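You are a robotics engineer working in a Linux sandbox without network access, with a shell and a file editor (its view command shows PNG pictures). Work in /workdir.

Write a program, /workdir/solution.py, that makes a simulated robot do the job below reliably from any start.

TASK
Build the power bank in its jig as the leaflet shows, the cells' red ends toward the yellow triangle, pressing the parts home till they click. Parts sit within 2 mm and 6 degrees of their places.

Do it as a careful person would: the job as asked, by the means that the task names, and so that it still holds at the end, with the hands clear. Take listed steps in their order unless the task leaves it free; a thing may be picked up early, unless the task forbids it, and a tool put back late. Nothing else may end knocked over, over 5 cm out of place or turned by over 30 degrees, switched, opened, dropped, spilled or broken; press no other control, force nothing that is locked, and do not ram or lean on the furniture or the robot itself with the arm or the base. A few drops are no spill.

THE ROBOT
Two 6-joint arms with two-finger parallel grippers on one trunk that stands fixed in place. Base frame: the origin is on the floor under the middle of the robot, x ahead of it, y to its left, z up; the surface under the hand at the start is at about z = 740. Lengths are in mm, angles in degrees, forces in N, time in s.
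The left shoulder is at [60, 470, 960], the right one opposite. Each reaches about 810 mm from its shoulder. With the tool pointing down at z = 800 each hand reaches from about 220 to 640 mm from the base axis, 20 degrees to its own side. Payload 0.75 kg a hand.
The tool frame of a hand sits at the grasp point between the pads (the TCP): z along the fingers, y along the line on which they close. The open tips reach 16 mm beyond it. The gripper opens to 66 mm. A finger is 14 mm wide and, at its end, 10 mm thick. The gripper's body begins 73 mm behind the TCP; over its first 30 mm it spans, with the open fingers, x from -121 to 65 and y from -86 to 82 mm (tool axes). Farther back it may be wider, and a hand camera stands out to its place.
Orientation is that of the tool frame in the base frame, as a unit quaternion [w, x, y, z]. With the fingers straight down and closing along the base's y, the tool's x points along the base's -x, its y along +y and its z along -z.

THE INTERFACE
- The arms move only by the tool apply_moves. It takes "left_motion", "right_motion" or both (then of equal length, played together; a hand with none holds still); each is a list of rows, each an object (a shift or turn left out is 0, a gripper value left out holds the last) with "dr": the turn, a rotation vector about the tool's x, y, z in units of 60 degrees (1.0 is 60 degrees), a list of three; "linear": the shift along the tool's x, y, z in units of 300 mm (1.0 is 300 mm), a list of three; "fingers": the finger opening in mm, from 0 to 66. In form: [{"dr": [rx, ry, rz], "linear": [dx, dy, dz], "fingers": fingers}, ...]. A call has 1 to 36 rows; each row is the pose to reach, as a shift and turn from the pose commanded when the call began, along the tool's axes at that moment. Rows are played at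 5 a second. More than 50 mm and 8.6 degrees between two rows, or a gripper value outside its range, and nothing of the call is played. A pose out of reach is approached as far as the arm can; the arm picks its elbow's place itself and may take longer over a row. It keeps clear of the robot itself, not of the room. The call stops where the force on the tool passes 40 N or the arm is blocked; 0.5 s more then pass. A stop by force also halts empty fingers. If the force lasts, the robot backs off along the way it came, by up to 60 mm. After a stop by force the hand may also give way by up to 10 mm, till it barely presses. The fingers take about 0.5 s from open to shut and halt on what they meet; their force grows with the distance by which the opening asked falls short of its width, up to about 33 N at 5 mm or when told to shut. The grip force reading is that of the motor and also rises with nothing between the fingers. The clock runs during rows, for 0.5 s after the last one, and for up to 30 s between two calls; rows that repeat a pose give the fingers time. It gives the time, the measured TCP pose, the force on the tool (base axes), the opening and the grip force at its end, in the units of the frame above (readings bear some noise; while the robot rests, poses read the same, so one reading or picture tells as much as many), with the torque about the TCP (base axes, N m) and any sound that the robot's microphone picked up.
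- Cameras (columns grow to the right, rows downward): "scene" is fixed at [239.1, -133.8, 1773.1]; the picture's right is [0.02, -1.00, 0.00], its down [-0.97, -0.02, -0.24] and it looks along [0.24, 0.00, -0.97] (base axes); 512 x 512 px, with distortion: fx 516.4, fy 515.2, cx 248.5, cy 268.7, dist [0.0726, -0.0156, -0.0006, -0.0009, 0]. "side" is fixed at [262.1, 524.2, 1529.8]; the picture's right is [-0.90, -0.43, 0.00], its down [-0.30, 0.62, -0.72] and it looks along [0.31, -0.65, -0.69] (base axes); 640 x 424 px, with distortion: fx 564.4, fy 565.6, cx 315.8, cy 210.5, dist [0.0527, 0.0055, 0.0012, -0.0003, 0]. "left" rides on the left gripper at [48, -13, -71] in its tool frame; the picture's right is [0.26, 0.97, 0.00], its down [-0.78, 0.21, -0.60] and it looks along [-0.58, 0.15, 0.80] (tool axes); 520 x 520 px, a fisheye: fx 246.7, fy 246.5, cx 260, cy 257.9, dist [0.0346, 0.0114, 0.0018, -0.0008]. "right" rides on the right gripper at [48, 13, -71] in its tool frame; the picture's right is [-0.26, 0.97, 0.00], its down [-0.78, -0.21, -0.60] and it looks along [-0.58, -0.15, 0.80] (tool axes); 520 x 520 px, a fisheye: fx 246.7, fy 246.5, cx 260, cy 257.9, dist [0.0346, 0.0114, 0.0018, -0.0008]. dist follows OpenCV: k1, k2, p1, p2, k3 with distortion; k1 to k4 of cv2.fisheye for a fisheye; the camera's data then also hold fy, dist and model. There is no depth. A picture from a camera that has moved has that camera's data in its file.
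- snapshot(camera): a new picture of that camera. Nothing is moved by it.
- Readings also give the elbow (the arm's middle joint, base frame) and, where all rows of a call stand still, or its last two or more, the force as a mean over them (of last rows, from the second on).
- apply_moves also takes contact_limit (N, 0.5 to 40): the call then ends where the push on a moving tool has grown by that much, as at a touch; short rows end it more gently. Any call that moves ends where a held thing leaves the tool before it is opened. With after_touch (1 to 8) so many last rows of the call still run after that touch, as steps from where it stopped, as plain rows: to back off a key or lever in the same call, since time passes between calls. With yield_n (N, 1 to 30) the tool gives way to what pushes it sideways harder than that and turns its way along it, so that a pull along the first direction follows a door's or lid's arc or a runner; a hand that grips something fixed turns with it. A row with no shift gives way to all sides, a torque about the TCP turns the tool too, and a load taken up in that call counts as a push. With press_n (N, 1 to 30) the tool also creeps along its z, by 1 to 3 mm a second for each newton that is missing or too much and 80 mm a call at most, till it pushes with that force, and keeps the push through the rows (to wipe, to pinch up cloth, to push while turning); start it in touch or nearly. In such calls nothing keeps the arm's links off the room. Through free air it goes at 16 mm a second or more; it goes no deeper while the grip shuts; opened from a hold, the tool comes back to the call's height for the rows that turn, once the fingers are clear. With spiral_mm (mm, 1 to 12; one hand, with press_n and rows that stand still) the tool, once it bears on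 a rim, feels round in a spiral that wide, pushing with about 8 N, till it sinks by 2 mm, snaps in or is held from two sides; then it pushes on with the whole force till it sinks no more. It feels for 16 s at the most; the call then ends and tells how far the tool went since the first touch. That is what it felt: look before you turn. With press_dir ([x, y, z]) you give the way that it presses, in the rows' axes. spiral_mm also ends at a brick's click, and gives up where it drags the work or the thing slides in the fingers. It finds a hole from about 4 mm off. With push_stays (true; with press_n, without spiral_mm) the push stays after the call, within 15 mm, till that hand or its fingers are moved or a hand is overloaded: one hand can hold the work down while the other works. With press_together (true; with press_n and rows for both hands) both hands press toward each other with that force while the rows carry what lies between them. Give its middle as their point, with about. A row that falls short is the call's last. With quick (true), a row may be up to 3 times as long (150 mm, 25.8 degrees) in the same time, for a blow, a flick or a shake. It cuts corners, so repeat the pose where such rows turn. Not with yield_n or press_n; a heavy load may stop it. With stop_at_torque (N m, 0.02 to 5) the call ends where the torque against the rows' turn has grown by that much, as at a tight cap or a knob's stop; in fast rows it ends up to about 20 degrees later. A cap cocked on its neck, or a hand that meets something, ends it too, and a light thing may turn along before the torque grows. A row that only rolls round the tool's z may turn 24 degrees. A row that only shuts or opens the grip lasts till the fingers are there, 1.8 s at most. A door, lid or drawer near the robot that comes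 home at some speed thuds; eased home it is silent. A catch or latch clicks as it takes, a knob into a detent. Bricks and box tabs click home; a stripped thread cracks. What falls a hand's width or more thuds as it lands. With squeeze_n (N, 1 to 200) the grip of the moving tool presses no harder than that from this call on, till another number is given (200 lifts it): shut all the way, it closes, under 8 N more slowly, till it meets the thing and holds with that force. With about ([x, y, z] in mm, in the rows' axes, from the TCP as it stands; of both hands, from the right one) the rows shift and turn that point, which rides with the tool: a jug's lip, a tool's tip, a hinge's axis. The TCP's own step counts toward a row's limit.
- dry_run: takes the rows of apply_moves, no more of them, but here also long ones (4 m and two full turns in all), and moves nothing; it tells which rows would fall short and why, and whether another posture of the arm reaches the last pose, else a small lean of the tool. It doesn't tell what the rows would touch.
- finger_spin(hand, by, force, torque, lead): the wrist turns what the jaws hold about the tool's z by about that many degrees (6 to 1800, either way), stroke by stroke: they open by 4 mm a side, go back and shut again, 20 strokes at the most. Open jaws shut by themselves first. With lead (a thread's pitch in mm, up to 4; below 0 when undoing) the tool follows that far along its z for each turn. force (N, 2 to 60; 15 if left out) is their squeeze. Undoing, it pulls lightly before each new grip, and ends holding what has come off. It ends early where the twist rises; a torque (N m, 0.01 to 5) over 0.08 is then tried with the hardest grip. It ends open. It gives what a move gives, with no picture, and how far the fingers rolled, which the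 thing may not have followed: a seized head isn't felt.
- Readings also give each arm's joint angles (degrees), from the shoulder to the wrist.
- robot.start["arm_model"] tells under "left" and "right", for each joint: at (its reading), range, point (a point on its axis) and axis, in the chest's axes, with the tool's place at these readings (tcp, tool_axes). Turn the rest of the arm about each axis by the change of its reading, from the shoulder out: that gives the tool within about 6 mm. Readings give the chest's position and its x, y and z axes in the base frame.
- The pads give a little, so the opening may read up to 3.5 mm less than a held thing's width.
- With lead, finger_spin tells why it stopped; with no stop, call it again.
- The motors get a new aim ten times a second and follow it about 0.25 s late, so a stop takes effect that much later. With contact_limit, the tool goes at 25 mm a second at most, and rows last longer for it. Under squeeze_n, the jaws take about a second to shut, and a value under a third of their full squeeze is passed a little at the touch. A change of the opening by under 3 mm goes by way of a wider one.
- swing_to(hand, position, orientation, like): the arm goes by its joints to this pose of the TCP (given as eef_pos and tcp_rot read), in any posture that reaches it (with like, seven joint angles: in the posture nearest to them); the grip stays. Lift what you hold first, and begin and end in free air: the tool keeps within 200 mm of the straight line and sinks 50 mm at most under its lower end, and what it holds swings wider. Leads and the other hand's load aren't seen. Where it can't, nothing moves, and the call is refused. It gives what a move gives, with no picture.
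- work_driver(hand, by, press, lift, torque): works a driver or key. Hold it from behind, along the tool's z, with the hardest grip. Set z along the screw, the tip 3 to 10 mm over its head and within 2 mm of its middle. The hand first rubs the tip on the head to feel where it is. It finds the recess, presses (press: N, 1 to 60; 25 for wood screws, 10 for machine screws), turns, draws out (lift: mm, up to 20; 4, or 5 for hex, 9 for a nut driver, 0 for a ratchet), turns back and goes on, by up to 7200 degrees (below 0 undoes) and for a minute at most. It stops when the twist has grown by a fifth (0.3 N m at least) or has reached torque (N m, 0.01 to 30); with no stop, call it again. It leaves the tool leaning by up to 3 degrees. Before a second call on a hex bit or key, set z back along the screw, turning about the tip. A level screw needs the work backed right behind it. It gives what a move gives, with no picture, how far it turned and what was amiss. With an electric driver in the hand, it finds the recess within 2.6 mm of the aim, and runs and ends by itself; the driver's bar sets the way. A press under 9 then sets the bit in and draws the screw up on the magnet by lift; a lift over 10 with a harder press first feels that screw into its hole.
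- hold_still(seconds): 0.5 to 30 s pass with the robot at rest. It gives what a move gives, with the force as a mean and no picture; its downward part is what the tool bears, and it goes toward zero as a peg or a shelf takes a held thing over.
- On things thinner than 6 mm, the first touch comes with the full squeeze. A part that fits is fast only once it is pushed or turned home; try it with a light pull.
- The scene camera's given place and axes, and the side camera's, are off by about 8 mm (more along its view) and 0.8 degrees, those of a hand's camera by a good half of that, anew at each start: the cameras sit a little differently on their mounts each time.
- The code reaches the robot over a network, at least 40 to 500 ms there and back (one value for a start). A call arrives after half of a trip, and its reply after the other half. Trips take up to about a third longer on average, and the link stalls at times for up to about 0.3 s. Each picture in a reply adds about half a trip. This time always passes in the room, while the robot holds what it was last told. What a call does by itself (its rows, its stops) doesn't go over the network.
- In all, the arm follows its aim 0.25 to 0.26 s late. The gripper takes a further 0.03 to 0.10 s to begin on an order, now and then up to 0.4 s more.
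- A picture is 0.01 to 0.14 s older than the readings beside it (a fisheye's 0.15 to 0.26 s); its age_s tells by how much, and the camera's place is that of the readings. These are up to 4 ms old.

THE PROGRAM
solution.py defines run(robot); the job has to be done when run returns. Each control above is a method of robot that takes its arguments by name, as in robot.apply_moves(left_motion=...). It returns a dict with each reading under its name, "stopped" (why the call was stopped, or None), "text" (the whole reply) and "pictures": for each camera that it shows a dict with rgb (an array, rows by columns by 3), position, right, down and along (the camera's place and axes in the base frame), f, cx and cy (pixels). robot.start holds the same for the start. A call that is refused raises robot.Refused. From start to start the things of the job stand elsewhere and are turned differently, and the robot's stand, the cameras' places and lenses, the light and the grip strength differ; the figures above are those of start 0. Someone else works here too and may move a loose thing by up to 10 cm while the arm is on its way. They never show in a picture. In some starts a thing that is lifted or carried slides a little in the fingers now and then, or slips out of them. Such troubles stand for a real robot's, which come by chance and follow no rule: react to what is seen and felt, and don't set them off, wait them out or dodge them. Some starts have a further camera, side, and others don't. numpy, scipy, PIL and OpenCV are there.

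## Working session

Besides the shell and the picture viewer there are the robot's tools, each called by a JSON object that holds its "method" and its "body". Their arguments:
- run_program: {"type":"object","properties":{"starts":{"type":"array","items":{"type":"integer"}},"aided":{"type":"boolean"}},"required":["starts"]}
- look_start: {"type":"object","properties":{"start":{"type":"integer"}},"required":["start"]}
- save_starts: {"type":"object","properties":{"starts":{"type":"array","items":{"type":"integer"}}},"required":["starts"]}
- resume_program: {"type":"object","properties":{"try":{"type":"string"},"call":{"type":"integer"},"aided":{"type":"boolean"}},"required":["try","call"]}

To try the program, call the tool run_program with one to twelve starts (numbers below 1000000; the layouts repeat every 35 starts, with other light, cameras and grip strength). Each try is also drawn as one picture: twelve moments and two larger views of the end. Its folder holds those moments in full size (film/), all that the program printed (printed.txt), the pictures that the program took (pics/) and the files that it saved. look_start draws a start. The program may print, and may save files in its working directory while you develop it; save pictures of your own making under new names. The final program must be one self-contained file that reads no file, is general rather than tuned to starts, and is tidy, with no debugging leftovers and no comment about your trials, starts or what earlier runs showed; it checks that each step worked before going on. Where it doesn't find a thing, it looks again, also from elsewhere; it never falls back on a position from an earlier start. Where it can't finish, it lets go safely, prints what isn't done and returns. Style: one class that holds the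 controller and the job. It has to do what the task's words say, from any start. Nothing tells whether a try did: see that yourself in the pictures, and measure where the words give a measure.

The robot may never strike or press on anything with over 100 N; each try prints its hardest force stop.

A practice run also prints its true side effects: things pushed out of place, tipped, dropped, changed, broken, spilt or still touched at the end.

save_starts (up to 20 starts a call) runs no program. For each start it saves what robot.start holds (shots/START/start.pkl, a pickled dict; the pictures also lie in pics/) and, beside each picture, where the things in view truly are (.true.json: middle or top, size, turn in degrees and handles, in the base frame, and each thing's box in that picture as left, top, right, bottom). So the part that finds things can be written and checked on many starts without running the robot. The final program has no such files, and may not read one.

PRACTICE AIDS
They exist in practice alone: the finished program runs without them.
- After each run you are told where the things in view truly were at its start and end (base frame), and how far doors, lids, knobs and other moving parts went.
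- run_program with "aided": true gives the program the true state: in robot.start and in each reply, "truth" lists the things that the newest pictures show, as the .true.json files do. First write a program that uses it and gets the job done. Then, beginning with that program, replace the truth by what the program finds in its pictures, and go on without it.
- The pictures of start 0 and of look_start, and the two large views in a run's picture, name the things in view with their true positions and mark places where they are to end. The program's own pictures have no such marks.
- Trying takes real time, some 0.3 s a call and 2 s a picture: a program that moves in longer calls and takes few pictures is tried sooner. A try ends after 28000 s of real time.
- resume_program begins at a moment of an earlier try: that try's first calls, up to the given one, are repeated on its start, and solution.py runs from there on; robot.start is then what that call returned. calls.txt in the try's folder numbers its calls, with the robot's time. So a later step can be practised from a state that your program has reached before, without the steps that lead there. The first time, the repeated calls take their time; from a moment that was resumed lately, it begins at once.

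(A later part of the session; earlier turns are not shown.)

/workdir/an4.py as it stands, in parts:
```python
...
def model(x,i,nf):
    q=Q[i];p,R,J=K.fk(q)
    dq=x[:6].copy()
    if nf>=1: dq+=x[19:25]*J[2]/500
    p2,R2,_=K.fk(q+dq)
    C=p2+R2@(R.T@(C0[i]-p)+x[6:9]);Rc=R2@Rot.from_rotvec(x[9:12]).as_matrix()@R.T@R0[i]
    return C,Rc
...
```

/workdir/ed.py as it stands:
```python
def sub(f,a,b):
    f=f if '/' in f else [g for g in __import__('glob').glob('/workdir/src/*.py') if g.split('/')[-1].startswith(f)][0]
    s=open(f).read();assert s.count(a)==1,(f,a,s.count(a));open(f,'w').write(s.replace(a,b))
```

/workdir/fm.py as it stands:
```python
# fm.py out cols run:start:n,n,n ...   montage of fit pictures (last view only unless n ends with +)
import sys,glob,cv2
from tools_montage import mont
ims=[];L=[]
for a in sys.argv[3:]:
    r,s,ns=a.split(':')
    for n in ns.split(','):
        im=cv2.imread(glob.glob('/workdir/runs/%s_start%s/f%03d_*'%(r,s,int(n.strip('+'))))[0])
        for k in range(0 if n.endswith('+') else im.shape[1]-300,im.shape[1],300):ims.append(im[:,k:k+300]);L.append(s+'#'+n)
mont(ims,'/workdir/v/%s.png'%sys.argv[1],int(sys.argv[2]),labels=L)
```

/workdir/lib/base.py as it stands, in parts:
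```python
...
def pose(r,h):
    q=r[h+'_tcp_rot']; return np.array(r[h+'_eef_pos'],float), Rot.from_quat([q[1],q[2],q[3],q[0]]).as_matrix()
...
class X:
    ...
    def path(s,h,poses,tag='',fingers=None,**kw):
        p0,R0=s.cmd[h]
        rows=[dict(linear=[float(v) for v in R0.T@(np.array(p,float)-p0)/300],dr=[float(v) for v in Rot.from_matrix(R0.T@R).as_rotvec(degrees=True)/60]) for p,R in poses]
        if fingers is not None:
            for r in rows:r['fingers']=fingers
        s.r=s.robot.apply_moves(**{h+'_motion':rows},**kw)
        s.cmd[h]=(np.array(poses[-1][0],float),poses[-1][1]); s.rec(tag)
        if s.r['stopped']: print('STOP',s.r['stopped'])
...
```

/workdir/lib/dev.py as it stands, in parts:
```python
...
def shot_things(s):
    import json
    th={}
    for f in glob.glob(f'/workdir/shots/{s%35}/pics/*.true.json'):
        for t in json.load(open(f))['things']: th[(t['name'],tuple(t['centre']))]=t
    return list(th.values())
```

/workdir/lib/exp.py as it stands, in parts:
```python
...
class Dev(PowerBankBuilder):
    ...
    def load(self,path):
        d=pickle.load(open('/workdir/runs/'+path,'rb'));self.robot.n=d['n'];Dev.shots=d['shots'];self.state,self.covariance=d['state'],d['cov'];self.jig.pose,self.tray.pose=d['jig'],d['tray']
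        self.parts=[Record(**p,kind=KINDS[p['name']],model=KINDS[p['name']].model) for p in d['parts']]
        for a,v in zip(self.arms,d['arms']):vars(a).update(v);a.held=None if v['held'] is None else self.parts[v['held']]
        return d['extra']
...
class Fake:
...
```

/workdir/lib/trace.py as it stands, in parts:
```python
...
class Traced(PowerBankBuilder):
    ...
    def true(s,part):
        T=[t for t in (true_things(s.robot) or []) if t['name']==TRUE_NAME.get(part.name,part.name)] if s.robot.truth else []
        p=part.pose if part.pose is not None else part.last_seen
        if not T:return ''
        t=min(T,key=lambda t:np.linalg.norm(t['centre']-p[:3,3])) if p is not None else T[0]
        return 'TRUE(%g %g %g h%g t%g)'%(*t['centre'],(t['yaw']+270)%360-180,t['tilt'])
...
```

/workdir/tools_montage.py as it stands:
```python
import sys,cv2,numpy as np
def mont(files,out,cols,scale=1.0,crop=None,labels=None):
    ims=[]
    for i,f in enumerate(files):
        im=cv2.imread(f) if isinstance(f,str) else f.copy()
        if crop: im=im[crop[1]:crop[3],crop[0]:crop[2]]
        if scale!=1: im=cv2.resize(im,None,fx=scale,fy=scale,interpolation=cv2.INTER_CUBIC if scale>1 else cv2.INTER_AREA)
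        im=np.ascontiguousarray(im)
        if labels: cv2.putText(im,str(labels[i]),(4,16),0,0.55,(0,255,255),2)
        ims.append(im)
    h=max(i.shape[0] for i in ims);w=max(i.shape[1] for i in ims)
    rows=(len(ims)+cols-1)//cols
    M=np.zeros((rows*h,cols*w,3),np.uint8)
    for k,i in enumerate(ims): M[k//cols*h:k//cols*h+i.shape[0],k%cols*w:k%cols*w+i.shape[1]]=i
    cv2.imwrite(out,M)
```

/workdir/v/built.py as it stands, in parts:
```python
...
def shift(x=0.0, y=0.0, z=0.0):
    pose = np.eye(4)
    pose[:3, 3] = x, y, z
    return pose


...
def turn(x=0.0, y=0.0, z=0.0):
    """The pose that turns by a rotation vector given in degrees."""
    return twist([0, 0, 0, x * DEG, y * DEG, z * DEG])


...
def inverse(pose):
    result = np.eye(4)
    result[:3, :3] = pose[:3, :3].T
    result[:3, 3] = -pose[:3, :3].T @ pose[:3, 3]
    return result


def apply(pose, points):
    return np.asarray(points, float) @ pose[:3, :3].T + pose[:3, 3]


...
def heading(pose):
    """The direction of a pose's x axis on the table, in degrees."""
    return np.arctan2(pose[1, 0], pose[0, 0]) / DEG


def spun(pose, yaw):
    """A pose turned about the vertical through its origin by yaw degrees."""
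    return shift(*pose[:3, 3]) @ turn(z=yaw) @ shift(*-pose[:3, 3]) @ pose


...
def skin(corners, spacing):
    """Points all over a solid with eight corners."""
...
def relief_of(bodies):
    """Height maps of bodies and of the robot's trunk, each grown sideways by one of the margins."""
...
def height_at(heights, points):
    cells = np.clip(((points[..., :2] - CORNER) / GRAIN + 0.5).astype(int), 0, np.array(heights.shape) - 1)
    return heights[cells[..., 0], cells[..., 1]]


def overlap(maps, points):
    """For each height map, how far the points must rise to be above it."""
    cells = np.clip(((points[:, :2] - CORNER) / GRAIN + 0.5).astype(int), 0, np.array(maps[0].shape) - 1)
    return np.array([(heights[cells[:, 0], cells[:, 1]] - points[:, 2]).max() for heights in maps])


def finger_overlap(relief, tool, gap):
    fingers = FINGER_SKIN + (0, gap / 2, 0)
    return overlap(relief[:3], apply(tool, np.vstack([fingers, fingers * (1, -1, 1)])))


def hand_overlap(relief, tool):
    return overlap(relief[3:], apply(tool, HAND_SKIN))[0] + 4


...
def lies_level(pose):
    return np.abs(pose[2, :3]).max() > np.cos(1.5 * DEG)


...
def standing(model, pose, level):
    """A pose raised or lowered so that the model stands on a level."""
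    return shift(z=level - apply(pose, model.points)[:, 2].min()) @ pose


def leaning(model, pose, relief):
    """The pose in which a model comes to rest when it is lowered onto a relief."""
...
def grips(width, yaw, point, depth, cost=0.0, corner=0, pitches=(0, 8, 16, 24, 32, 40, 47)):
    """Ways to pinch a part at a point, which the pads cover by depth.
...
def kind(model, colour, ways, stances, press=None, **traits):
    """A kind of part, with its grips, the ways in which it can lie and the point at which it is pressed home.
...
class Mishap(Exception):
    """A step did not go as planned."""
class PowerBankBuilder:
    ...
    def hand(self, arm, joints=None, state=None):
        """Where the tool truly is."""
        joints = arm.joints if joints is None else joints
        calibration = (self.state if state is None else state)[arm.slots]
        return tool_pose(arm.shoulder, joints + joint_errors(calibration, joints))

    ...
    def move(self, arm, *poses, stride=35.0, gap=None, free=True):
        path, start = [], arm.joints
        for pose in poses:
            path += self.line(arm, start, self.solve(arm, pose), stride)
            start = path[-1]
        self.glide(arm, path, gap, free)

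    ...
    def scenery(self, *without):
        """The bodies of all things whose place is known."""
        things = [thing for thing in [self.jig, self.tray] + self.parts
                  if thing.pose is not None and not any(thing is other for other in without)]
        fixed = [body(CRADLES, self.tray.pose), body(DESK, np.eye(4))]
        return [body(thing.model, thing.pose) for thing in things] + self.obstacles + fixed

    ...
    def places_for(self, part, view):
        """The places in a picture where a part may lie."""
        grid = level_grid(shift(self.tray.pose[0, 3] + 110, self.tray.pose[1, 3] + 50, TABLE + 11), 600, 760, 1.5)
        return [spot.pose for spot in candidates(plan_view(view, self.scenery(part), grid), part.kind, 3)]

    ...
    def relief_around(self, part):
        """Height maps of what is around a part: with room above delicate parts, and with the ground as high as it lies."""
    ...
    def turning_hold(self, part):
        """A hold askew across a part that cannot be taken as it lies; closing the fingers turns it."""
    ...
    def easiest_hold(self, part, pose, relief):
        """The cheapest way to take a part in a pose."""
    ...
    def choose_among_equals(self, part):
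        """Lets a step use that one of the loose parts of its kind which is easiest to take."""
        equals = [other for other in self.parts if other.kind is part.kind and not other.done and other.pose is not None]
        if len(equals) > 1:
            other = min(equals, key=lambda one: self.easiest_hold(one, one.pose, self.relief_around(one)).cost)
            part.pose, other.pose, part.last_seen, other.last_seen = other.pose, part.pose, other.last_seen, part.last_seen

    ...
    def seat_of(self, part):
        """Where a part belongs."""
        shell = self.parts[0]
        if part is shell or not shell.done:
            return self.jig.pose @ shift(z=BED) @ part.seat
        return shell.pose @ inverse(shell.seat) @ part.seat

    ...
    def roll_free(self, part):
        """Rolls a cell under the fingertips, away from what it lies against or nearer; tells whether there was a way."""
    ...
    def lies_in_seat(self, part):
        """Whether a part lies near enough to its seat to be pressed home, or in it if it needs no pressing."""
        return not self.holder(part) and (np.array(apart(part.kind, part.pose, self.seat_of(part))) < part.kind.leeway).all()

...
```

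```bash
cd /workdir; for s in 14 29 30 34; do ./lg 039 $s | grep -B4 -A2 'stopped in row' | grep -v '^--' | sed "s|^|$s |" | cut -c1-165; done
```

```text
14  242 848 push left 4.0 [-0.18 -0. 6.94] [-0.3 -0.7 9.3]
14  243 850 push left 8.0 [-0.15 0.03 6.33] [7.4 -4.1 16.5]
14  244 852 push left 12.0 [-0.23 0.07 6.22] [0.6 -1.3 18.5]
14  245 854 push left 16.0 [-0.2 0.1 6.01] [7.6 -7.5 22.3]
14  [246] stopped in row 6 (left hand): the force on the tool passed its limit at 40 N (the readings are from after the stop) snap
14  246 856 RECOVER the left arm was stopped: stopped in row 6 (left hand): the force on the tool passed its limit at 40 N (the readings are from after the stop)
14  248 858 DONE cell TRUE(410 212 771 h0) clicks 2
14  248 858 STEP 3 cell cpu 209 mem 264
29  144 535 plan cell right w18 g0.0 take 0.0 lean 0 gap 34 leave 2.7 lean 8 rise 4.6 SEAT 0.2s
29  148 562 refit cell 0.69 160 [0.1 0.09 -0.02 -0.01 0.01 0.24] (273.7 -345.2 748.8 h-120.4) TRUE(269 -345 749 h-121) #23
29  150 565 refit cell 0.64 345 [-0.02 -0.02 -0.02 0.01 0. -0.01] (273.7 -345.2 748.8 h-120.4) TRUE(269 -345 749 h-121) #24
29  150 565 locate cell at [274. -345.] 0.64 m121 (273.7 -345.2 748.8 h-120.4) TRUE(269 -345 749 h-121) #25 3.5s
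29  [153] stopped in row 6 (right hand): the force on the tool passed its limit at 42 N (the readings are from after the stop) 
29  153 577 RECOVER the right arm was stopped: stopped in row 6 (right hand): the force on the tool passed its limit at 42 N (the readings are from after the stop)
29  155 580 plan cell right w18 g0.0 take 0.0 lean 0 gap 34 leave 2.7 lean 8 rise 4.6 SEAT 0.4s
29  157 582 refit cell 0.71 159 [0.09 0.05 0.05 -0. 0.01 0.14] (273.8 -345.2 748.9 h-120.3) TRUE(269 -345 749 h-121) #26
30  181 616 STEP 2 cell cpu 182 mem 268
30  181 616 plan cell right w18 g0.0 take 0.0 lean 0 gap 34 leave 6.4 lean 16 rise 6.8 SEAT 1.6s
30  183 624 refit cell 0.89 143 [0.23 0.01 0.52 0.02 -0.08 -0.11] (270.1 -305.9 754.4 h-165.6) TRUE(275 -304 754 h-165 t1) #30
30  185 628 refit cell 0.87 314 [-0. -0.13 0.5 0.03 -0.14 0.05] (270.1 -306.1 754.4 h-165.5) TRUE(275 -304 754 h-165 t1) #31
30  [187] stopped in row 4 (right hand): the force on the tool passed its limit at 40 N (the readings are from after the stop) 
30  187 634 RECOVER the right arm was stopped: stopped in row 4 (right hand): the force on the tool passed its limit at 40 N (the readings are from after the stop)
30  189 636 plan cell right w18 g0.0 take 0.0 lean 0 gap 34 leave 6.3 lean 16 rise 6.8 SEAT 1.7s
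30  191 639 refit cell 0.91 144 [-0.07 -0.26 0.29 0.01 -0.05 -0.07] (270.1 -306.3 754.1 h-165.6) TRUE(275 -304 754 h-165 t1) #32
30  193 642 refit cell 0.89 315 [0. 0.13 0.4 0.02 -0.07 0.05] (270.1 -306.2 754.3 h-165.6) TRUE(275 -304 754 h-165 t1) #33
30  [197] stopped in row 4 (right hand): the force on the tool passed its limit at 40 N (the readings are from after the stop) 
30  197 651 RECOVER the right arm was stopped: stopped in row 4 (right hand): the force on the tool passed its limit at 40 N (the readings are from after the stop)
30  202 659 overview scene
30  202 659 plan cell right w18 g0.0 take 0.0 lean 0 gap 34 leave 6.3 lean 16 rise 6.8 SEAT 1.4s
30  205 670 refit cell 0.91 144 [0.04 0.02 0.18 0.01 -0.03 0.01] (270.1 -306.2 754.1 h-165.5) TRUE(275 -304 754 h-165 t1) #34
30  207 672 refit cell 0.89 313 [-0. 0.09 0.24 0.01 -0.03 0.03] (270.1 -306.1 754.2 h-165.5) TRUE(275 -304 754 h-165 t1) #35
30  [210] stopped in row 4 (right hand): the force on the tool passed its limit at 40 N (the readings are from after the stop) 
30  210 680 RECOVER the right arm was stopped: stopped in row 4 (right hand): the force on the tool passed its limit at 40 N (the readings are from after the stop)
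30  212 682 plan cell right w18 g0.0 take 0.0 lean 0 gap 34 leave 6.3 lean 16 rise 6.8 SEAT 1.4s
30  214 684 refit cell 0.91 142 [0.06 0.08 0.16 0.01 -0.03 -0.02] (270.2 -306.0 754.1 h-165.5) TRUE(275 -304 754 h-165 t1) #36
34  206 652 push left 8.0 [-1.14 0.84 5.51] [-3.2 4.8 11.3]
34  207 654 push left 12.0 [-1.2 0.72 4.81] [0. -0.2 17.]
34  208 655 push left 16.0 [-1.2 0.76 4.76] [6.5 -7.4 20.7]
34  209 657 push left 20.0 [-1.23 0.71 4.55] [-0.2 -2.3 23.4]
34  [210] stopped in row 5 (left hand): the force on the tool passed its limit at 40 N (the readings are from after the stop) snap
34  210 659 RECOVER the left arm was stopped: stopped in row 5 (left hand): the force on the tool passed its limit at 40 N (the readings are from after the stop)
34  212 660 DONE cell TRUE(392 62 771 h0 t16) clicks 1
34  212 660 STEP 2 cell cpu 198 mem 268
```

```bash
cd /workdir; for s in 14 16 20 22 28 29 30 32 34; do echo -n "$s: "; ./lg 039 $s | awk '/STEP/{printf "S%s@%s ", $4,$2} /RECOVER/{printf "R "} /caught/{printf "c "} / pop/{printf "POP "} /MEND /{printf "M "} /END cpu/{printf "END %s cpu %s", $2,$5}'; echo; done; for s in 14 16 20 22 28 29 30 32 34; do ./lg 039 $s | grep RECOVER | sed -E 's/^ *[0-9]+ +[0-9]+ //' ; done | sort | uniq -c | sort -rn | cut -c1-140
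```

```text
14: S0@495 S1@589 S2@696 R S3@858 S4@944 S5@1107 S6@1220 S7@1310 S8@1401 S9@1555 R S10@1728 S11@1790 R END 1938 cpu 343
16: S0@487 S1@576 S2@745 S3@842 S4@992 S5@1139 S6@1246 S7@1376 S8@1524 S9@1665 S10@1816 c POP R M c R c R S11@2059 R END 2204 cpu 345
20: S0@441 S1@538 S2@709 S3@798 S4@943 S5@1074 S6@1170 S7@1240 S8@1388 S9@1558 S10@1702 c R POP R M S11@1922 R R END 2165 cpu 387
22: S0@416 S1@505 S2@658 S3@799 S4@954 S5@1107 S6@1206 S7@1261 S8@1415 S9@1539 S10@1636 c R S11@1716 R R END 1977 cpu 333
28: S0@381 S1@474 S2@588 S3@796 S4@895 S5@1002 R S6@1172 S7@1318 S8@1448 S9@1596 S10@1771 c R POP POP R M S11@2016 R R END 2181 cpu 371
29: S0@434 S1@535 R S2@670 S3@819 S4@923 S5@1063 S6@1172 S7@1254 S8@1355 S9@1528 S10@1641 c R S11@1733 R END 1793 cpu 356
30: S0@400 S1@500 S2@616 R R R S3@772 S4@862 S5@959 S6@1055 S7@1124 S8@1217 S9@1375 S10@1521 S11@1592 R END 1669 cpu 321
32: S0@431 S1@519 S2@656 S3@744 S4@884 S5@1020 S6@1099 S7@1168 S8@1247 S9@1378 S10@1506 S11@1568 R END 1691 cpu 328
34: S0@411 S1@500 R R R S2@660 S3@863 S4@950 S5@1056 R S6@1243 S7@1295 R R R S8@1565 S9@1690 S10@1779 S11@1857 R END 1936 cpu 358
      9 RECOVER the upper shell does not go in
      9 RECOVER None
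      3 RECOVER the right arm was stopped: stopped in row 4 (right hand): the force on the tool passed its limit at 40 N (the readings are f
      3 RECOVER the fingers missed the button
      2 RECOVER the window is not where it was
      2 RECOVER the cell does not go in
      1 RECOVER the right arm was stopped: stopped in row 7 (right hand): the held thing left the tool
      1 RECOVER the right arm was stopped: stopped in row 6 (right hand): the force on the tool passed its limit at 42 N (the readings are f
      1 RECOVER the port panel is not where it was
      1 RECOVER the left arm was stopped: stopped in row 6 (left hand): the force on the tool passed its limit at 40 N (the readings are fro
      1 RECOVER the left arm was stopped: stopped in row 5 (left hand): the force on the tool passed its limit at 40 N (the readings are fro
      1 RECOVER the fingers missed the window
      1 RECOVER the charge board is not where it was
```

```bash
cd /workdir; cp -r src src_old6; cat lib/exp.py | head -30; cat t8.py | head -30; cat plantest.py | head -30; ./py - <<'EOF'
import json,glob,collections
H=collections.defaultdict(list)
for f in glob.glob('/workdir/shots/*/pics/*scene.true.json'):
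    d=json.load(open(f))
    for t in (d if isinstance(d,list) else d.get('things',d)):
        c=t.get('middle') or t.get('top')
        if c and t.get('size'):H[t['name']].append((c[2]+(t['size'][2]/2 if 'middle' in t else 0),c[0],c[1]))
import numpy as np
for k,v in H.items():v=np.array(v);print(k,len(v),v.min(0).round(),v.max(0).round())
EOF
```

```text
# experiment helpers
from lib.dev import *
import lib.dev as D
from tools_montage import mont
FITS=[]
_fit=D.fit
def spy_fit(views,group,others,handle,sigma,*a,**k):
    f=_fit(views,group,others,handle,sigma,*a,**k);f.views,f.group,f.others=views,group,others;D.LAST=f;return f
D.fit=spy_fit
def setup_truth(b,s):
    T=shot_things(s);used=[];b.parts=[]
    c=np.array([t for t in T if t['name']=='upper shell'][0]['centre'])
    for l,o in((b.jig,[37,187]),(b.tray,[52,-28])):
        b.state[l.slots]=[c[0]+o[0],c[1]+o[1],0];l.pose=b.landmark_pose(l,b.state)
    for name,x,y,z in STEPS:
        t=[t for t in T if t['name']==TRUE_NAME.get(name,name) and not any(t is u for u in used)]
        pose=None
        if t:used.append(t[0]);pose=shift(*t[0]['centre'])@turn(z=t[0]['yaw']+90)@turn(y=t[0]['tilt']*(t[0]['tilt']>45 and name!='cell'))
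        if t and name!='cell' and t[0]['tilt']>45:pose=leaning(KINDS[name].model,shift(*t[0]['centre'])@turn(z=t[0]['yaw']+90)@turn(y=90),relief_of([body(TRAY,b.tray.pose)]))
        b.parts.append(Record(name=name,kind=KINDS[name],model=KINDS[name].model,pose=pose,seat=shift(x,y,z),last_seen=None,done=False,in_hand=None,grip=None))
class Dev(PowerBankBuilder):
    shots=0
    def show(self,tag,span=None,c=None):
        f=D.LAST;G=[body(t.model,f.motion@t.pose) for t in f.group];Dev.shots+=1
        print('  fit#%d %s'%(Dev.shots,tag),six(twist(f.step)),'%.2f %d'%(f.score,f.count))
        try:
            if c is None:cv2.imwrite('f%03d.jpg'%Dev.shots,draw(f.views[-1],G,f.others,n=400))
            else:cv2.imwrite('f%03d.jpg'%Dev.shots,draw(f.views[-1],G,f.others,c,span,n=400))
        except Exception as e:print('draw',e)
    def refit(self,part,*a,**k):
# planner on hard cases
from lib.rp import *
from plantest import desc
def case(run,s,n,name,pose=None):
    n=max(k for k in snaps(run,s) if k<=n);b,arm,v=ck(run,s,n)
    for a in b.arms:a.held=None
    part=[p for p in b.parts if p.name==name and not p.done][0]
    if pose is not None:part.pose=b.grounded(part,pose)
    print(run,s,name,six(part.pose));t=time.time()
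    p=b.plan(part);print('  plan',desc(p),'%.1f'%(time.time()-t))
    if not p:
        try:h=b.turning_hold(part);print('  turning',h.cost,h.arm.name,h.grip.width,'%.1f'%(time.time()-t))
        except Mishap as e:print('  ',e)
    return b,part
if __name__=='__main__':
    case('025',21,735,'port panel',shift(220.5,104.2,742)@turn(z=41)@turn(y=90))
    case('025',5,635,'port panel',shift(217,224,741)@turn(z=-39)@turn(y=90))
    case('025',18,307,'cell')
from lib.exp import *
def desc(p):
    if not p:return None
    a,b=p;lean=lambda h:np.arccos(-(h.pose@h.grip.pose)[2,2])/DEG
    return '%s w%g g%.1f take %s leave %.1f lean %.0f rise %.1f %s'%(b.arm.name,b.grip.width,b.grip.cost,'%.1f lean %.0f gap %g'%(a.cost,lean(a),a.gap) if a else '-',b.cost,lean(b),b.rise,'SEAT' if b.seating else (b.place[:3,3].round(),round(heading(b.place)),'up%.1f'%b.place[2,2]))
if __name__=='__main__':
 for s in map(int,sys.argv[1:]):
  r=Fake(s);b=Dev(r);setup_truth(b,s);print('start',s,b.jig.pose[:2,3])
  for part in b.parts:
    if part.pose is None:print('  ',part.name,'UNKNOWN');continue
    for k in range(5):
        t=time.time()
        try:p=b.plan(part)
        except Mishap as e:p=None
        print('  ',part.name,desc(p),'%.1fs'%(time.time()-t),flush=True)
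        if not p:break
        part.pose=p[1].place
        if p[1].seating:break
    part.pose=b.seat_of(part);part.done=True
```

```bash
cd /workdir; ls shots | head -3; ls shots/0 shots/0/* | head; ./py - <<'EOF'
from lib.exp import *
import collections
H=collections.defaultdict(list)
for s in range(35):
    try:T=shot_things(s)
    except Exception as e:continue
    for t in T:H[t['name']].append((t['centre'][2]+t['size'][2]/2,*t['centre'][:2]))
for k,v in H.items():v=np.array(v);print(k,len(v),v.min(0).round(),v.max(0).round())
EOF
./py fm.py b 4 039:27:14+,72+
```

```text
0
1
10
shots/0/start.pkl

shots/0:
pics
start.pkl

shots/0/pics:
000_left.json
000_left.png
000_left.true.json
lower shell 35 [ 758.  315. -107.] [767. 535. 143.]
upper shell 35 [ 764.  313. -187.] [764. 428.  13.]
lithium cell 140 [ 758.  241. -396.] [764. 733. 148.]
charge board 35 [ 758.  467. -107.] [758. 580.  93.]
charge indicator 35 [ 763.  466. -165.] [763. 580.  35.]
power button 34 [ 752.  233. -406.] [760. 725.  67.]
indicator window 35 [ 756.  464. -255.] [756. 580. -55.]
port panel 35 [ 756.  271. -411.] [764. 711. 170.]
torch panel 35 [ 752.  236. -369.] [764. 695.  72.]
replacement screen 35 [ 755.  305. -483.] [ 755.  405. -283.]
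pressure plate 32 [ 761.  465. -483.] [ 761.  565. -283.]
power bank parts board 29 [ 762.  365. -165.] [762. 480. -15.]
purple phone 4 [ 761.  305. -525.] [ 761.  355. -525.]
power bank jig 32 [766. 365.   0.] [766. 465. 200.]
phone board 4 [ 752.  385. -575.] [ 752.  435. -475.]
power bank leaflet 2 [1006.  682.  136.] [1006.  744.  249.]
foam pad 2 [ 758.  465. -525.] [ 758.  465. -475.]
```

View /workdir/v/b.png

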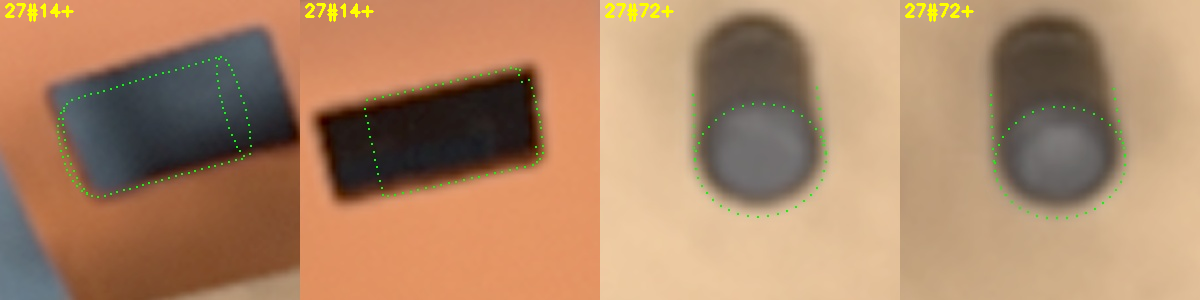

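```bash
cd /workdir; ./py - <<'EOF'
from ed import sub
# search order and grounding
sub('i_','''        if view is not None:
            yield from self.places_for(part, view)
''','''        if view is not None:
            yield from self.places_for(part, view)[:1]
''')
sub('i_','''        return rested if lies_level(pose) and abs(rested[2, 3] - pose[2, 3]) < 2.5 + abs(error) else pose''',
'''        return rested if lies_level(pose) and -2.5 - abs(error) < rested[2, 3] - pose[2, 3] < 8 else pose''')
sub('i_','''        if best.score < POOR_MATCH:
            raise Mishap(f"the {part.name} is not to be found")''','''        if best.score < POOR_MATCH:
            self.step.searches += 1
            raise Mishap(f"the {part.name} is not to be found")''')
sub('h_','presses=0, refusals=0, mishaps=0, nudge=0.0)','presses=0, refusals=0, searches=0, mishaps=0, nudge=0.0)')
sub('l_','''                part.pose = self.seat_of(part)
                return
        raise''','''                part.pose = self.seat_of(part)
                return
            if self.step.searches > 4:
                break
        raise''')
# ground probe: a stop by force only ends the feeling
sub('k_','''        for depth in (-1, 1.5, 4, 6.5, 9):
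            self.move(arm, shift(z=-depth) @ landed, stride=1.5, free=False)
            errors.append(-finger_overlap(relief, self.hand(arm), arm.gap)[0])
            if errors[-1] + depth > 2.5 and errors[-2 if errors[-1] < 2 else -3] - errors[-1] < 0.8:
                return errors[-1] + 0.2 if errors[-1] < 6 else 0.0
        return 0.0''','''        with suppress(Mishap):
            for depth in (-1, 1.5, 4, 6.5, 9):
                self.move(arm, shift(z=-depth) @ landed, stride=1.5, free=False)
                errors.append(-finger_overlap(relief, self.hand(arm), arm.gap)[0])
                if errors[-1] + depth > 2.5 and errors[-2 if errors[-1] < 2 else -3] - errors[-1] < 0.8:
                    return errors[-1] + 0.2 if errors[-1] < 6 else 0.0
        return 0.0''')
EOF
grep -h 'ground ' runs/039_start*/log.txt | awk '{print $4, $6}' | sort -k2,2n -k1,1n | awk '{a[$2]=a[$2]" "$1} END{for(k in a)print k":"a[k]}' | cut -c1-900; for s in 29 30; do ./lg 039 $s | grep -A8 'passed its limit' | grep -E 'ground|settle' | tail -2; done; grep -n 'apply_moves' runs/039_start30/calls.txt | sed -n '1p'; sed -n '186,189p' runs/039_start30/calls.txt | cut -c1-300
```

```text
0: 0.00 0.00 0.00 0.00 0.00 0.00 0.00 0.00 0.00 0.00 0.00 0.00 0.00 0.00 0.00 0.00 0.00 0.00 0.00 0.00 0.00
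2: 1.38 1.48 1.78
3: -1.27 -1.25 -1.21 -1.18 -1.16 -0.95 -0.88 -0.87 -0.86 -0.85 -0.84 -0.81 -0.80 -0.76 -0.74 -0.58 -0.55 -0.53 -0.53 -0.52 -0.51 -0.49 -0.45 -0.43 -0.40 -0.36 -0.36 -0.36 -0.35 -0.35 -0.25 -0.24 -0.24 -0.23 -0.22 -0.20 -0.16 -0.11 -0.10 -0.10 -0.10 -0.09 -0.08 -0.07 -0.00 0.00 0.02 0.03 0.03 0.03 0.04 0.05 0.09 0.11 0.13 0.14 0.15 0.15 0.21 0.22 0.24 0.26 0.30 0.36 0.39 0.44 0.44 0.46 0.46 0.50 0.50 0.53 0.53 0.63 0.72 0.74 0.77 0.79 1.69 1.70 1.79 1.83 2.12
4: -3.72 -3.62 -3.34 -2.76 -2.52 -2.52 -2.44 -2.10 -1.92 -1.88 -1.59 -1.58 -1.45 -1.14 -0.92 -0.89 -0.71 -0.70 -0.59 -0.59 -0.49 -0.37 -0.33 -0.15 -0.09 -0.09 -0.07 0.09 0.14 0.19 0.19 0.24 0.39 0.59 0.62 1.33 1.66
5: -4.71 -4.69 -4.18 -4.08 -2.73 -2.18 -2.11
 162 594 ground 0.74 calls 3
 164 602 settle 2 [-0.74 -0.39 -0.31]
 219 695 ground 0.09 calls 3
 220 698 settle 1 [0.38 0.35 0.69]
3:3 6.5 s apply_moves
186 631.8 s apply_moves
187 633.8 s apply_moves
188 634.9 s apply_moves
189 635.8 s swing_to
```

```bash
cd /workdir; cat > mc1.py <<'EOF'
# how often can a displaced part not be taken?
from lib.rp import *
import re
rng=np.random.default_rng(int(sys.argv[2]) if len(sys.argv)>2 else 0)
def loadck(path):
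    s=int(re.search(r'start(\d+)',path)[1]);r=Fake(s)
    class B(PowerBankBuilder):load=TR.Traced.load
    b=B(r);b.load(path);return b
def rest(model,pose,relief):
    for _ in range(3):pose=leaning(model,pose,relief)
    return shift(z=overlap(relief[:1],apply(pose,skin(model.corners,2)))[0])@pose
def cases(mode,n):
    files=sorted(glob.glob('/workdir/runs/03[89]_start*/ck_step*.pkl'));out=[]
    while len(out)<n:
        f=files[rng.integers(len(files))];i=int(f[-6:-4]);b=loadck(f);part=b.parts[i]
        if part.pose is None:continue
        b.choose_among_equals(part) if part.name=='cell' and rng.random()<0 else None
        relief=relief_of(b.scenery(part));p0=part.pose;seat=b.seat_of(part)
        if mode=='person':
            for _ in range(20):
                a,d=rng.uniform(0,2*np.pi),rng.uniform(40,100)
                pose=shift(d*np.cos(a),d*np.sin(a))@spun(p0,rng.uniform(-40,40))
                pts=apply(pose,skin(part.model.corners,3));h=height_at(relief[3],pts);l=height_at(relief[0],pts)
                if h.max()-l.min()<0.3 and h.max()<746 and pts[:,0].min()>225:break
            else:continue
            pose=standing(part.model,pose,l.min())
        else:
            t=rng.uniform(0,1)**1.5;c=p0[:3,3]*(1-t)+seat[:3,3]*t+rng.normal(0,25 if part.name=='cell' else 10,3)
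            dy=(heading(seat)-heading(p0)+180)%360-180
            st=part.kind.stances[0] if len(part.kind.stances)<3 or rng.random()<0.4 else part.kind.stances[rng.integers(2,len(part.kind.stances))]
            pose=shift(c[0],c[1],800)@turn(z=heading(p0)+dy*t+rng.normal(0,12))@st
            pose=rest(part.model,pose,relief)
            if abs((inverse(shift(*pose[:3,3])@st)@pose)[:3,:3]@st[2,:3]@st[2,:3])<0.8 and 0:continue
        out.append((f,i,pose))
    return out
def judge(f,i,pose):
    b=loadck(f);part=b.parts[i];part.pose=pose
    for a in b.arms:a.held=None
    if b.lies_in_seat(part):return 'seat',0
    h=b.easiest_hold(part,pose,b.relief_around(part))
    if np.isfinite(h.cost):return 'hold',h.cost
    if part.name=='cell':
        class Stop(Exception):pass
        def tt(arm):raise Stop
        b.take_turn=tt
        try:b.roll_free(part)
        except Stop:return 'roll',0
    try:return 'turn',b.turning_hold(part).cost
    except Mishap:return 'NONE',0
if __name__=='__main__':
    mode=sys.argv[1];fn='scratch/mc_%s.pkl'%mode
    if not os.path.exists(fn):pickle.dump(cases(mode,300),open(fn,'wb'))
    C=pickle.load(open(fn,'rb'));import collections;R=collections.defaultdict(collections.Counter);bad=[]
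    for k,(f,i,pose) in enumerate(C):
        r,c=judge(f,i,pose);R[STEPS[i][0]][r if c<15 or r!='hold' else 'tight']+=1
        if r in('NONE','turn'):bad.append(k);print(k,r,f[14:25],STEPS[i][0],pose[:3,3].round(),'h%.0f'%heading(pose),'tilt %.0f'%(np.arccos(np.abs(pose[2,:3]).max())/DEG),flush=True)
    for k,v in R.items():print(k,dict(v))
    pickle.dump(bad,open('scratch/mc_bad_%s.pkl'%mode,'wb'))
EOF
(time ./py mc1.py person > scratch/mc_person.txt 2>&1) 2>&1 | grep real & (time ./py mc1.py drop > scratch/mc_drop.txt 2>&1) 2>&1 | grep real; wait; cat scratch/mc_person.txt scratch/mc_drop.txt
```

```text
real	1m50.216s
real	2m19.613s
3 turn 039_start27 charge board [559. -17. 743.] h23 tilt 0
10 turn 039_start32 port panel [604. -47. 752.] h-111 tilt 9
15 turn 038_start26 port panel [608.  47. 753.] h89 tilt 12
35 NONE 038_start18 cell [ 772. -207.  749.] h50 tilt 0
49 NONE 039_start30 port panel [ 782. -237.  749.] h-24 tilt 0
85 turn 039_start34 charge board [599. -68. 743.] h-25 tilt 0
134 NONE 038_start18 cell [ 773. -215.  749.] h91 tilt 0
136 turn 038_start7/ charge board [561. -30. 743.] h-4 tilt 0
159 NONE 039_start22 cell [712. -80. 749.] h-174 tilt 0
216 turn 039_start28 charge board [616. -40. 743.] h12 tilt 0
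219 NONE 039_start22 cell [716. -74. 749.] h148 tilt 0
259 NONE 039_start20 torch panel [685. -83. 749.] h102 tilt 0
cell {'hold': 87, 'tight': 9, 'NONE': 4, 'roll': 12}
indicator {'hold': 40}
charge board {'turn': 4, 'tight': 8, 'hold': 17}
port panel {'hold': 26, 'turn': 2, 'NONE': 1, 'tight': 1}
window {'hold': 27}
torch panel {'hold': 30, 'tight': 1, 'NONE': 1}
button {'hold': 30}
2 NONE 039_start14 upper shell [341. 127. 754.] h5 tilt 16
11 NONE 038_start11 lower shell [335. 123. 755.] h-180 tilt 19
23 turn 038_start10 indicator [469. -48. 756.] h86 tilt 27
25 NONE 039_start29 upper shell [348. -28. 754.] h3 tilt 17
47 turn 038_start26 indicator [479.  52. 756.] h87 tilt 23
48 turn 038_start9/ indicator [378. 151. 756.] h45 tilt 41
60 turn 039_start20 torch panel [627. -53. 749.] h91 tilt 0
69 turn 039_start27 indicator [422. -55. 751.] h11 tilt 0
99 turn 038_start26 indicator [355. 134. 749.] h90 tilt 14
123 turn 039_start28 torch panel [580. -13. 749.] h-6 tilt 0
158 turn 038_start18 charge board [533. -42. 757.] h-23 tilt 32
184 turn 038_start6/ indicator [379. 126. 751.] h-109 tilt 0
230 turn 039_start34 charge board [436. -15. 757.] h1 tilt 32
cell {'hold': 102, 'tight': 3, 'roll': 2}
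indicator {'hold': 15, 'turn': 6, 'tight': 6}
upper shell {'NONE': 2, 'hold': 16, 'tight': 1}
torch panel {'hold': 23, 'turn': 2}
lower shell {'hold': 31, 'NONE': 1}
window {'hold': 27}
charge board {'hold': 21, 'tight': 1, 'turn': 2}
button {'hold': 18}
port panel {'hold': 19, 'tight': 2}
```

```bash
cd /workdir; cat > t30.py <<'EOF'
from mc1 import *
C=pickle.load(open('scratch/mc_drop.pkl','rb'))
cs=[C[k] for k in (2,11,25)]
cs.append(('/workdir/runs/039_start15/ck_step00.pkl',0,None))
for f,i,pose in cs:
    b=loadck(f);part=b.parts[i]
    if pose is None:
        b,arm,v=ck('039',15,189);part=b.parts[0];pose=shift(372.8,-9.3,756.9)@turn(z=-0.9)@turn(x=29)
        if apply(pose,(0,20,0))[2]<apply(pose,(0,-20,0))[2]:print('flip?')
    part.pose=pose;rel=b.relief_around(part);print(f[14:25],part.name,six(pose),'jig',b.jig.pose[:2,3].round(),'tray',b.tray.pose[:2,3].round())
    for z,depth in ((0.5,3.5),(3,2),(4.2,1.2)) if i else ((-1,4),(2.5,2)):
      for roll in (0,12,-12,24,-24):
        best=(np.inf,)
        for x in (0,-25,25):
          for g in grips(47.8,0,(x,0,z),depth,pitches=(0,)):
            tool=pose@turn(x=roll)@g.pose
            d=[max(finger_overlap(rel,tool,47.8+p)[0],finger_overlap(rel,tool,47.8)[0]) for p in (4,9,16)]
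            best=min(best,(min(d),x,np.round(d,1).tolist(),round(hand_overlap(rel,tool),1)))
        print('  ',z,depth,roll,best[1:])
EOF
./py t30.py
```

```text
039_start14 upper shell [340.84 126.6  754.33 -16.42   0.49   5.39] jig [361. 202.] tray [378. -12.]
   0.5 3.5 0 (-25, [5.0, 11.5, 12.5], np.float64(3.2))
   0.5 3.5 12 (-25, [3.5, 3.7, 4.0], np.float64(-11.3))
   0.5 3.5 -12 (0, [11.7, 16.6, 20.9], np.float64(13.5))
   0.5 3.5 24 (-25, [6.0, 6.3, 6.8], np.float64(-30.1))
   0.5 3.5 -24 (0, [24.9, 27.0, 30.8], np.float64(30.1))
   3 2 0 (-25, [5.5, 7.6, 8.6], np.float64(-0.6))
   3 2 12 (-25, [-0.5, -0.3, -0.0], np.float64(-15.2))
   3 2 -12 (0, [11.9, 15.7, 17.3], np.float64(10.0))
   3 2 24 (-25, [2.1, 2.4, 2.8], np.float64(-34.0))
   3 2 -24 (0, [22.9, 25.5, 29.0], np.float64(27.0))
   4.2 1.2 0 (-25, [5.0, 5.7, 6.7], np.float64(-2.5))
   4.2 1.2 12 (-25, [-2.5, -2.3, -2.0], np.float64(-17.2))
   4.2 1.2 -12 (-25, [10.5, 14.5, 19.0], np.float64(8.6))
   4.2 1.2 24 (-25, [0.1, 0.4, 0.9], np.float64(-36.0))
   4.2 1.2 -24 (0, [22.1, 24.4, 28.2], np.float64(25.5))
038_start11 lower shell [ 335.02  122.66  755.4     0.1   -29.92 -177.13] jig [365. 200.] tray [381. -14.]
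   -1 4 0 (-25, [2.3, 11.6, 15.6], np.float64(-18.2))
   -1 4 12 (-25, [7.5, 11.0, 17.9], np.float64(-2.3))
   -1 4 -12 (-25, [0.6, 6.9, 7.3], np.float64(-33.0))
   -1 4 24 (-25, [12.8, 14.5, 18.5], np.float64(14.0))
   -1 4 -24 (-25, [5.6, 5.8, 6.1], np.float64(-44.0))
   2.5 2 0 (25, [2.8, 9.2, 10.4], np.float64(-20.0))
   2.5 2 12 (-25, [7.6, 11.4, 18.4], np.float64(-7.1))
   2.5 2 -12 (-25, [1.1, 1.4, 1.8], np.float64(-38.5))
   2.5 2 24 (-25, [10.4, 14.3, 18.8], np.float64(10.0))
   2.5 2 -24 (-25, [0.1, 0.3, 0.6], np.float64(-49.4))
039_start29 upper shell [348.4  -28.29 754.35 -17.15   0.54   3.5 ] jig [369.  48.] tray [ 384. -166.]
   0.5 3.5 0 (-25, [3.2, 12.5, 13.6], np.float64(4.8))
   0.5 3.5 12 (-25, [1.6, 4.8, 5.1], np.float64(-9.9))
   0.5 3.5 -12 (0, [12.5, 14.9, 21.8], np.float64(15.0))
   0.5 3.5 24 (-25, [5.6, 5.9, 6.3], np.float64(-28.9))
   0.5 3.5 -24 (0, [25.6, 28.1, 31.7], np.float64(31.6))
   3 2 0 (-25, [2.2, 8.7, 9.7], np.float64(1.0))
   3 2 12 (-25, [0.6, 0.8, 1.1], np.float64(-13.9))
   3 2 -12 (0, [10.2, 15.3, 18.3], np.float64(11.5))
   3 2 24 (-25, [1.6, 1.9, 2.3], np.float64(-33.1))
   3 2 -24 (0, [23.5, 26.4, 29.8], np.float64(28.6))
   4.2 1.2 0 (-25, [3.2, 6.8, 7.8], np.float64(-0.9))
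   4.2 1.2 12 (-25, [-1.4, -1.2, -0.9], np.float64(-15.9))
   4.2 1.2 -12 (0, [11.0, 14.9, 16.6], np.float64(9.8))
   4.2 1.2 24 (-25, [-0.4, -0.1, 0.4], np.float64(-35.3))
   4.2 1.2 -24 (0, [23.0, 25.4, 28.8], np.float64(27.1))
039_start15 lower shell [372.8   -9.3  756.9   29.    -0.23  -0.88] jig [370.  45.] tray [ 382. -170.]
   -1 4 0 (-25, [9.9, 11.1, 15.5], np.float64(-18.6))
   -1 4 12 (-25, [15.4, 17.1, 19.4], np.float64(4.1))
   -1 4 -12 (-25, [3.4, 6.4, 13.1], np.float64(-28.9))
   -1 4 24 (-25, [18.0, 20.9, 24.6], np.float64(29.2))
   -1 4 -24 (-25, [-1.5, 4.4, 4.7], np.float64(-43.4))
   2.5 2 0 (-25, [5.1, 9.0, 16.0], np.float64(-23.4))
   2.5 2 12 (-25, [11.3, 12.9, 16.4], np.float64(-0.0))
   2.5 2 -12 (-25, [-1.9, 6.8, 7.9], np.float64(-34.2))
   2.5 2 24 (-25, [16.5, 18.5, 21.3], np.float64(25.9))
   2.5 2 -24 (-25, [-7.0, -1.1, -0.7], np.float64(-48.9))
```

```bash
cd /workdir; grep -h ' plan ' runs/03[89]_start*/log.txt | grep array | sed -E 's/.* plan ([a-z ]+) (left|right) .*array\(\[ *([0-9-]+)\., *([0-9-]+)\..*/\1 \3/' | awk '{x=$NF; $NF=""; a[$0]=a[$0]" "x} END{for(k in a)print k":"a[k]}'; grep -h ' plan ' runs/039_start*/log.txt | awk '{t=$NF; sub("s","",t); if(t+0>8)print}' | cut -c1-150; cat src/e_arms.py | sed -n 1,75p
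```

```text
window : 264 316 312 320 338 266 312 330 310 304 312 326 326 308 264 326
torch panel : 240 322 320 254 288 322 320 420 312 320 318 310 320 314 288 368 376 320 276
cell : 240 426 324 324 324 324 460 322 322 288 324 324 324 462 322 322 322 242 242 242 426 320 320 320 320 320 322 322 322 322 320 320 318 312 312 444 322 322 316 316 316 316 290 290 250 260 330 446 446 246 434 246 434 280 280
button : 322 320 268 290 322 320 320 318 310 320 314 290
upper shell : 308
port panel : 240 320 338 318 242 318 458 318 316 318 316 318 320 318 310 320 326 284 320
indicator : 260 262 310 290
 344  1008  plan button None 53.0s
# ----------------------------------------------------------------------- arms
# Joint angles are in degrees: waist, shoulder, elbow, swivel, pitch and roll.

LINK, CRANK, HAND, TIP = 300.0, 60.0, 200.0, 16.0
REACH = 591.0
JOINT_LOW = np.array([-120, -95, 10, -150, 12, -168])
JOINT_HIGH = np.array([120, 69, 165, 150, 121, 168])
STIFFNESS = np.array([100, 265, 227, 37, 37, 20]) * 1000 * DEG
FRICTION = np.array([0.09, 0.9, 0.3, 0.07, 0.14, 0.12])
DOWN = np.diag([-1.0, 1.0, -1.0, 1.0])


def tool_pose(shoulder, joints):
    waist, lift, elbow, swivel, pitch, roll = joints
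    return (shift(*shoulder) @ turn(z=waist) @ turn(y=lift) @ shift(CRANK, 0, LINK) @ turn(y=elbow)
            @ shift(z=LINK) @ turn(z=swivel) @ turn(y=pitch) @ turn(z=roll) @ shift(z=HAND))


def joint_angles(shoulder, poses):
    """The joint angles for a tool pose, or for an array of them."""
    x, y, z = np.moveaxis(poses[..., :3, 3] - HAND * poses[..., :3, 2] - shoulder, -1, 0)
    upper, crank = np.hypot(LINK, CRANK), np.arctan2(CRANK, LINK)
    bend = np.arccos(np.clip((x * x + y * y + z * z - upper ** 2 - LINK ** 2) / (2 * upper * LINK), -1, 1))
    lift = np.arctan2(np.hypot(x, y), z) - np.arctan2(LINK * np.sin(bend), upper + LINK * np.cos(bend))
    waist = np.arctan2(y, x)
    cosine, sine = np.cos(waist)[..., None], np.sin(waist)[..., None]
    out, aside = cosine * poses[..., 0, :] + sine * poses[..., 1, :], cosine * poses[..., 1, :] - sine * poses[..., 0, :]
    cosine, sine = np.cos(lift + bend)[..., None], np.sin(lift + bend)[..., None]
    across, along = cosine * out - sine * poses[..., 2, :], sine * out + cosine * poses[..., 2, :]
    return np.stack([waist, lift - crank, bend + crank, np.arctan2(aside[..., 2], across[..., 2]),
                     np.arccos(np.clip(along[..., 2], -1, 1)), np.arctan2(along[..., 1], -along[..., 0])], -1) / DEG


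def within_reach(joints):
    least_elbow = 2 * np.arccos(REACH / (np.hypot(LINK, CRANK) + LINK)) + np.arctan2(CRANK, LINK)
    return (joints[..., 2] * DEG > least_elbow) & ((joints > JOINT_LOW) & (joints < JOINT_HIGH)).all(-1)


def droop(joints):
    """How far the motors must aim beyond the joints to bear the arm's weight."""
    upper, fore = np.sin(np.cumsum(joints[1:3]) * DEG)
    return np.array([0, -0.5 - 0.72 * upper - 0.54 * fore, -0.4 * fore, 0, 0, 0])


def joint_errors(calibration, joints):
    """How far the links stand off their motors: a constant, and a sag under their own weight."""
    upper, fore, hand = np.moveaxis(np.sin(np.cumsum(joints[..., [1, 2, 4]], -1) * DEG), -1, 0)
    errors = np.zeros_like(joints) + calibration[:6]
    errors[..., [1, 2, 4]] += calibration[6:9] * np.stack([(upper + fore) / 2 - 0.7, fore - 0.8, hand], -1)
    return errors


def camera_mount(side, calibration):
    """The pose of a hand's camera in the tool frame; side is 1 on the left and -1 on the right."""
    axes = np.array([[0.2558 * side, 0.9667, 0], [-0.776, 0.2049 * side, -0.5965], [-0.5765, 0.1532 * side, 0.8026]])
    place = np.array([48, -13 * side, -71]) + calibration[9:12]
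    return camera_pose(dict(right=axes[0], down=axes[1], along=axes[2], position=place)) @ turn(*calibration[12:15])


def read_pose(reply, name):
    w, *axis = unit(np.array(reply[name + "_tcp_rot"], float))
    return twist([*reply[name + "_eef_pos"], *(unit(np.array(axis)) * 2 * np.arctan2(np.linalg.norm(axis), w))])


def quaternion(pose):
    rotation = untwist(pose)[3:]
    angle = np.linalg.norm(rotation)
    return [float(value) for value in (np.cos(angle / 2), *(unit(rotation) * np.sin(angle / 2)))]


def finger_bodies(tool, gap):
    """The two wedges, followed by the two bulks."""
    return [body(FINGERS[side][piece], tool @ shift(y=side * gap / 2)) for piece in (0, 1) for side in (1, -1)]
```

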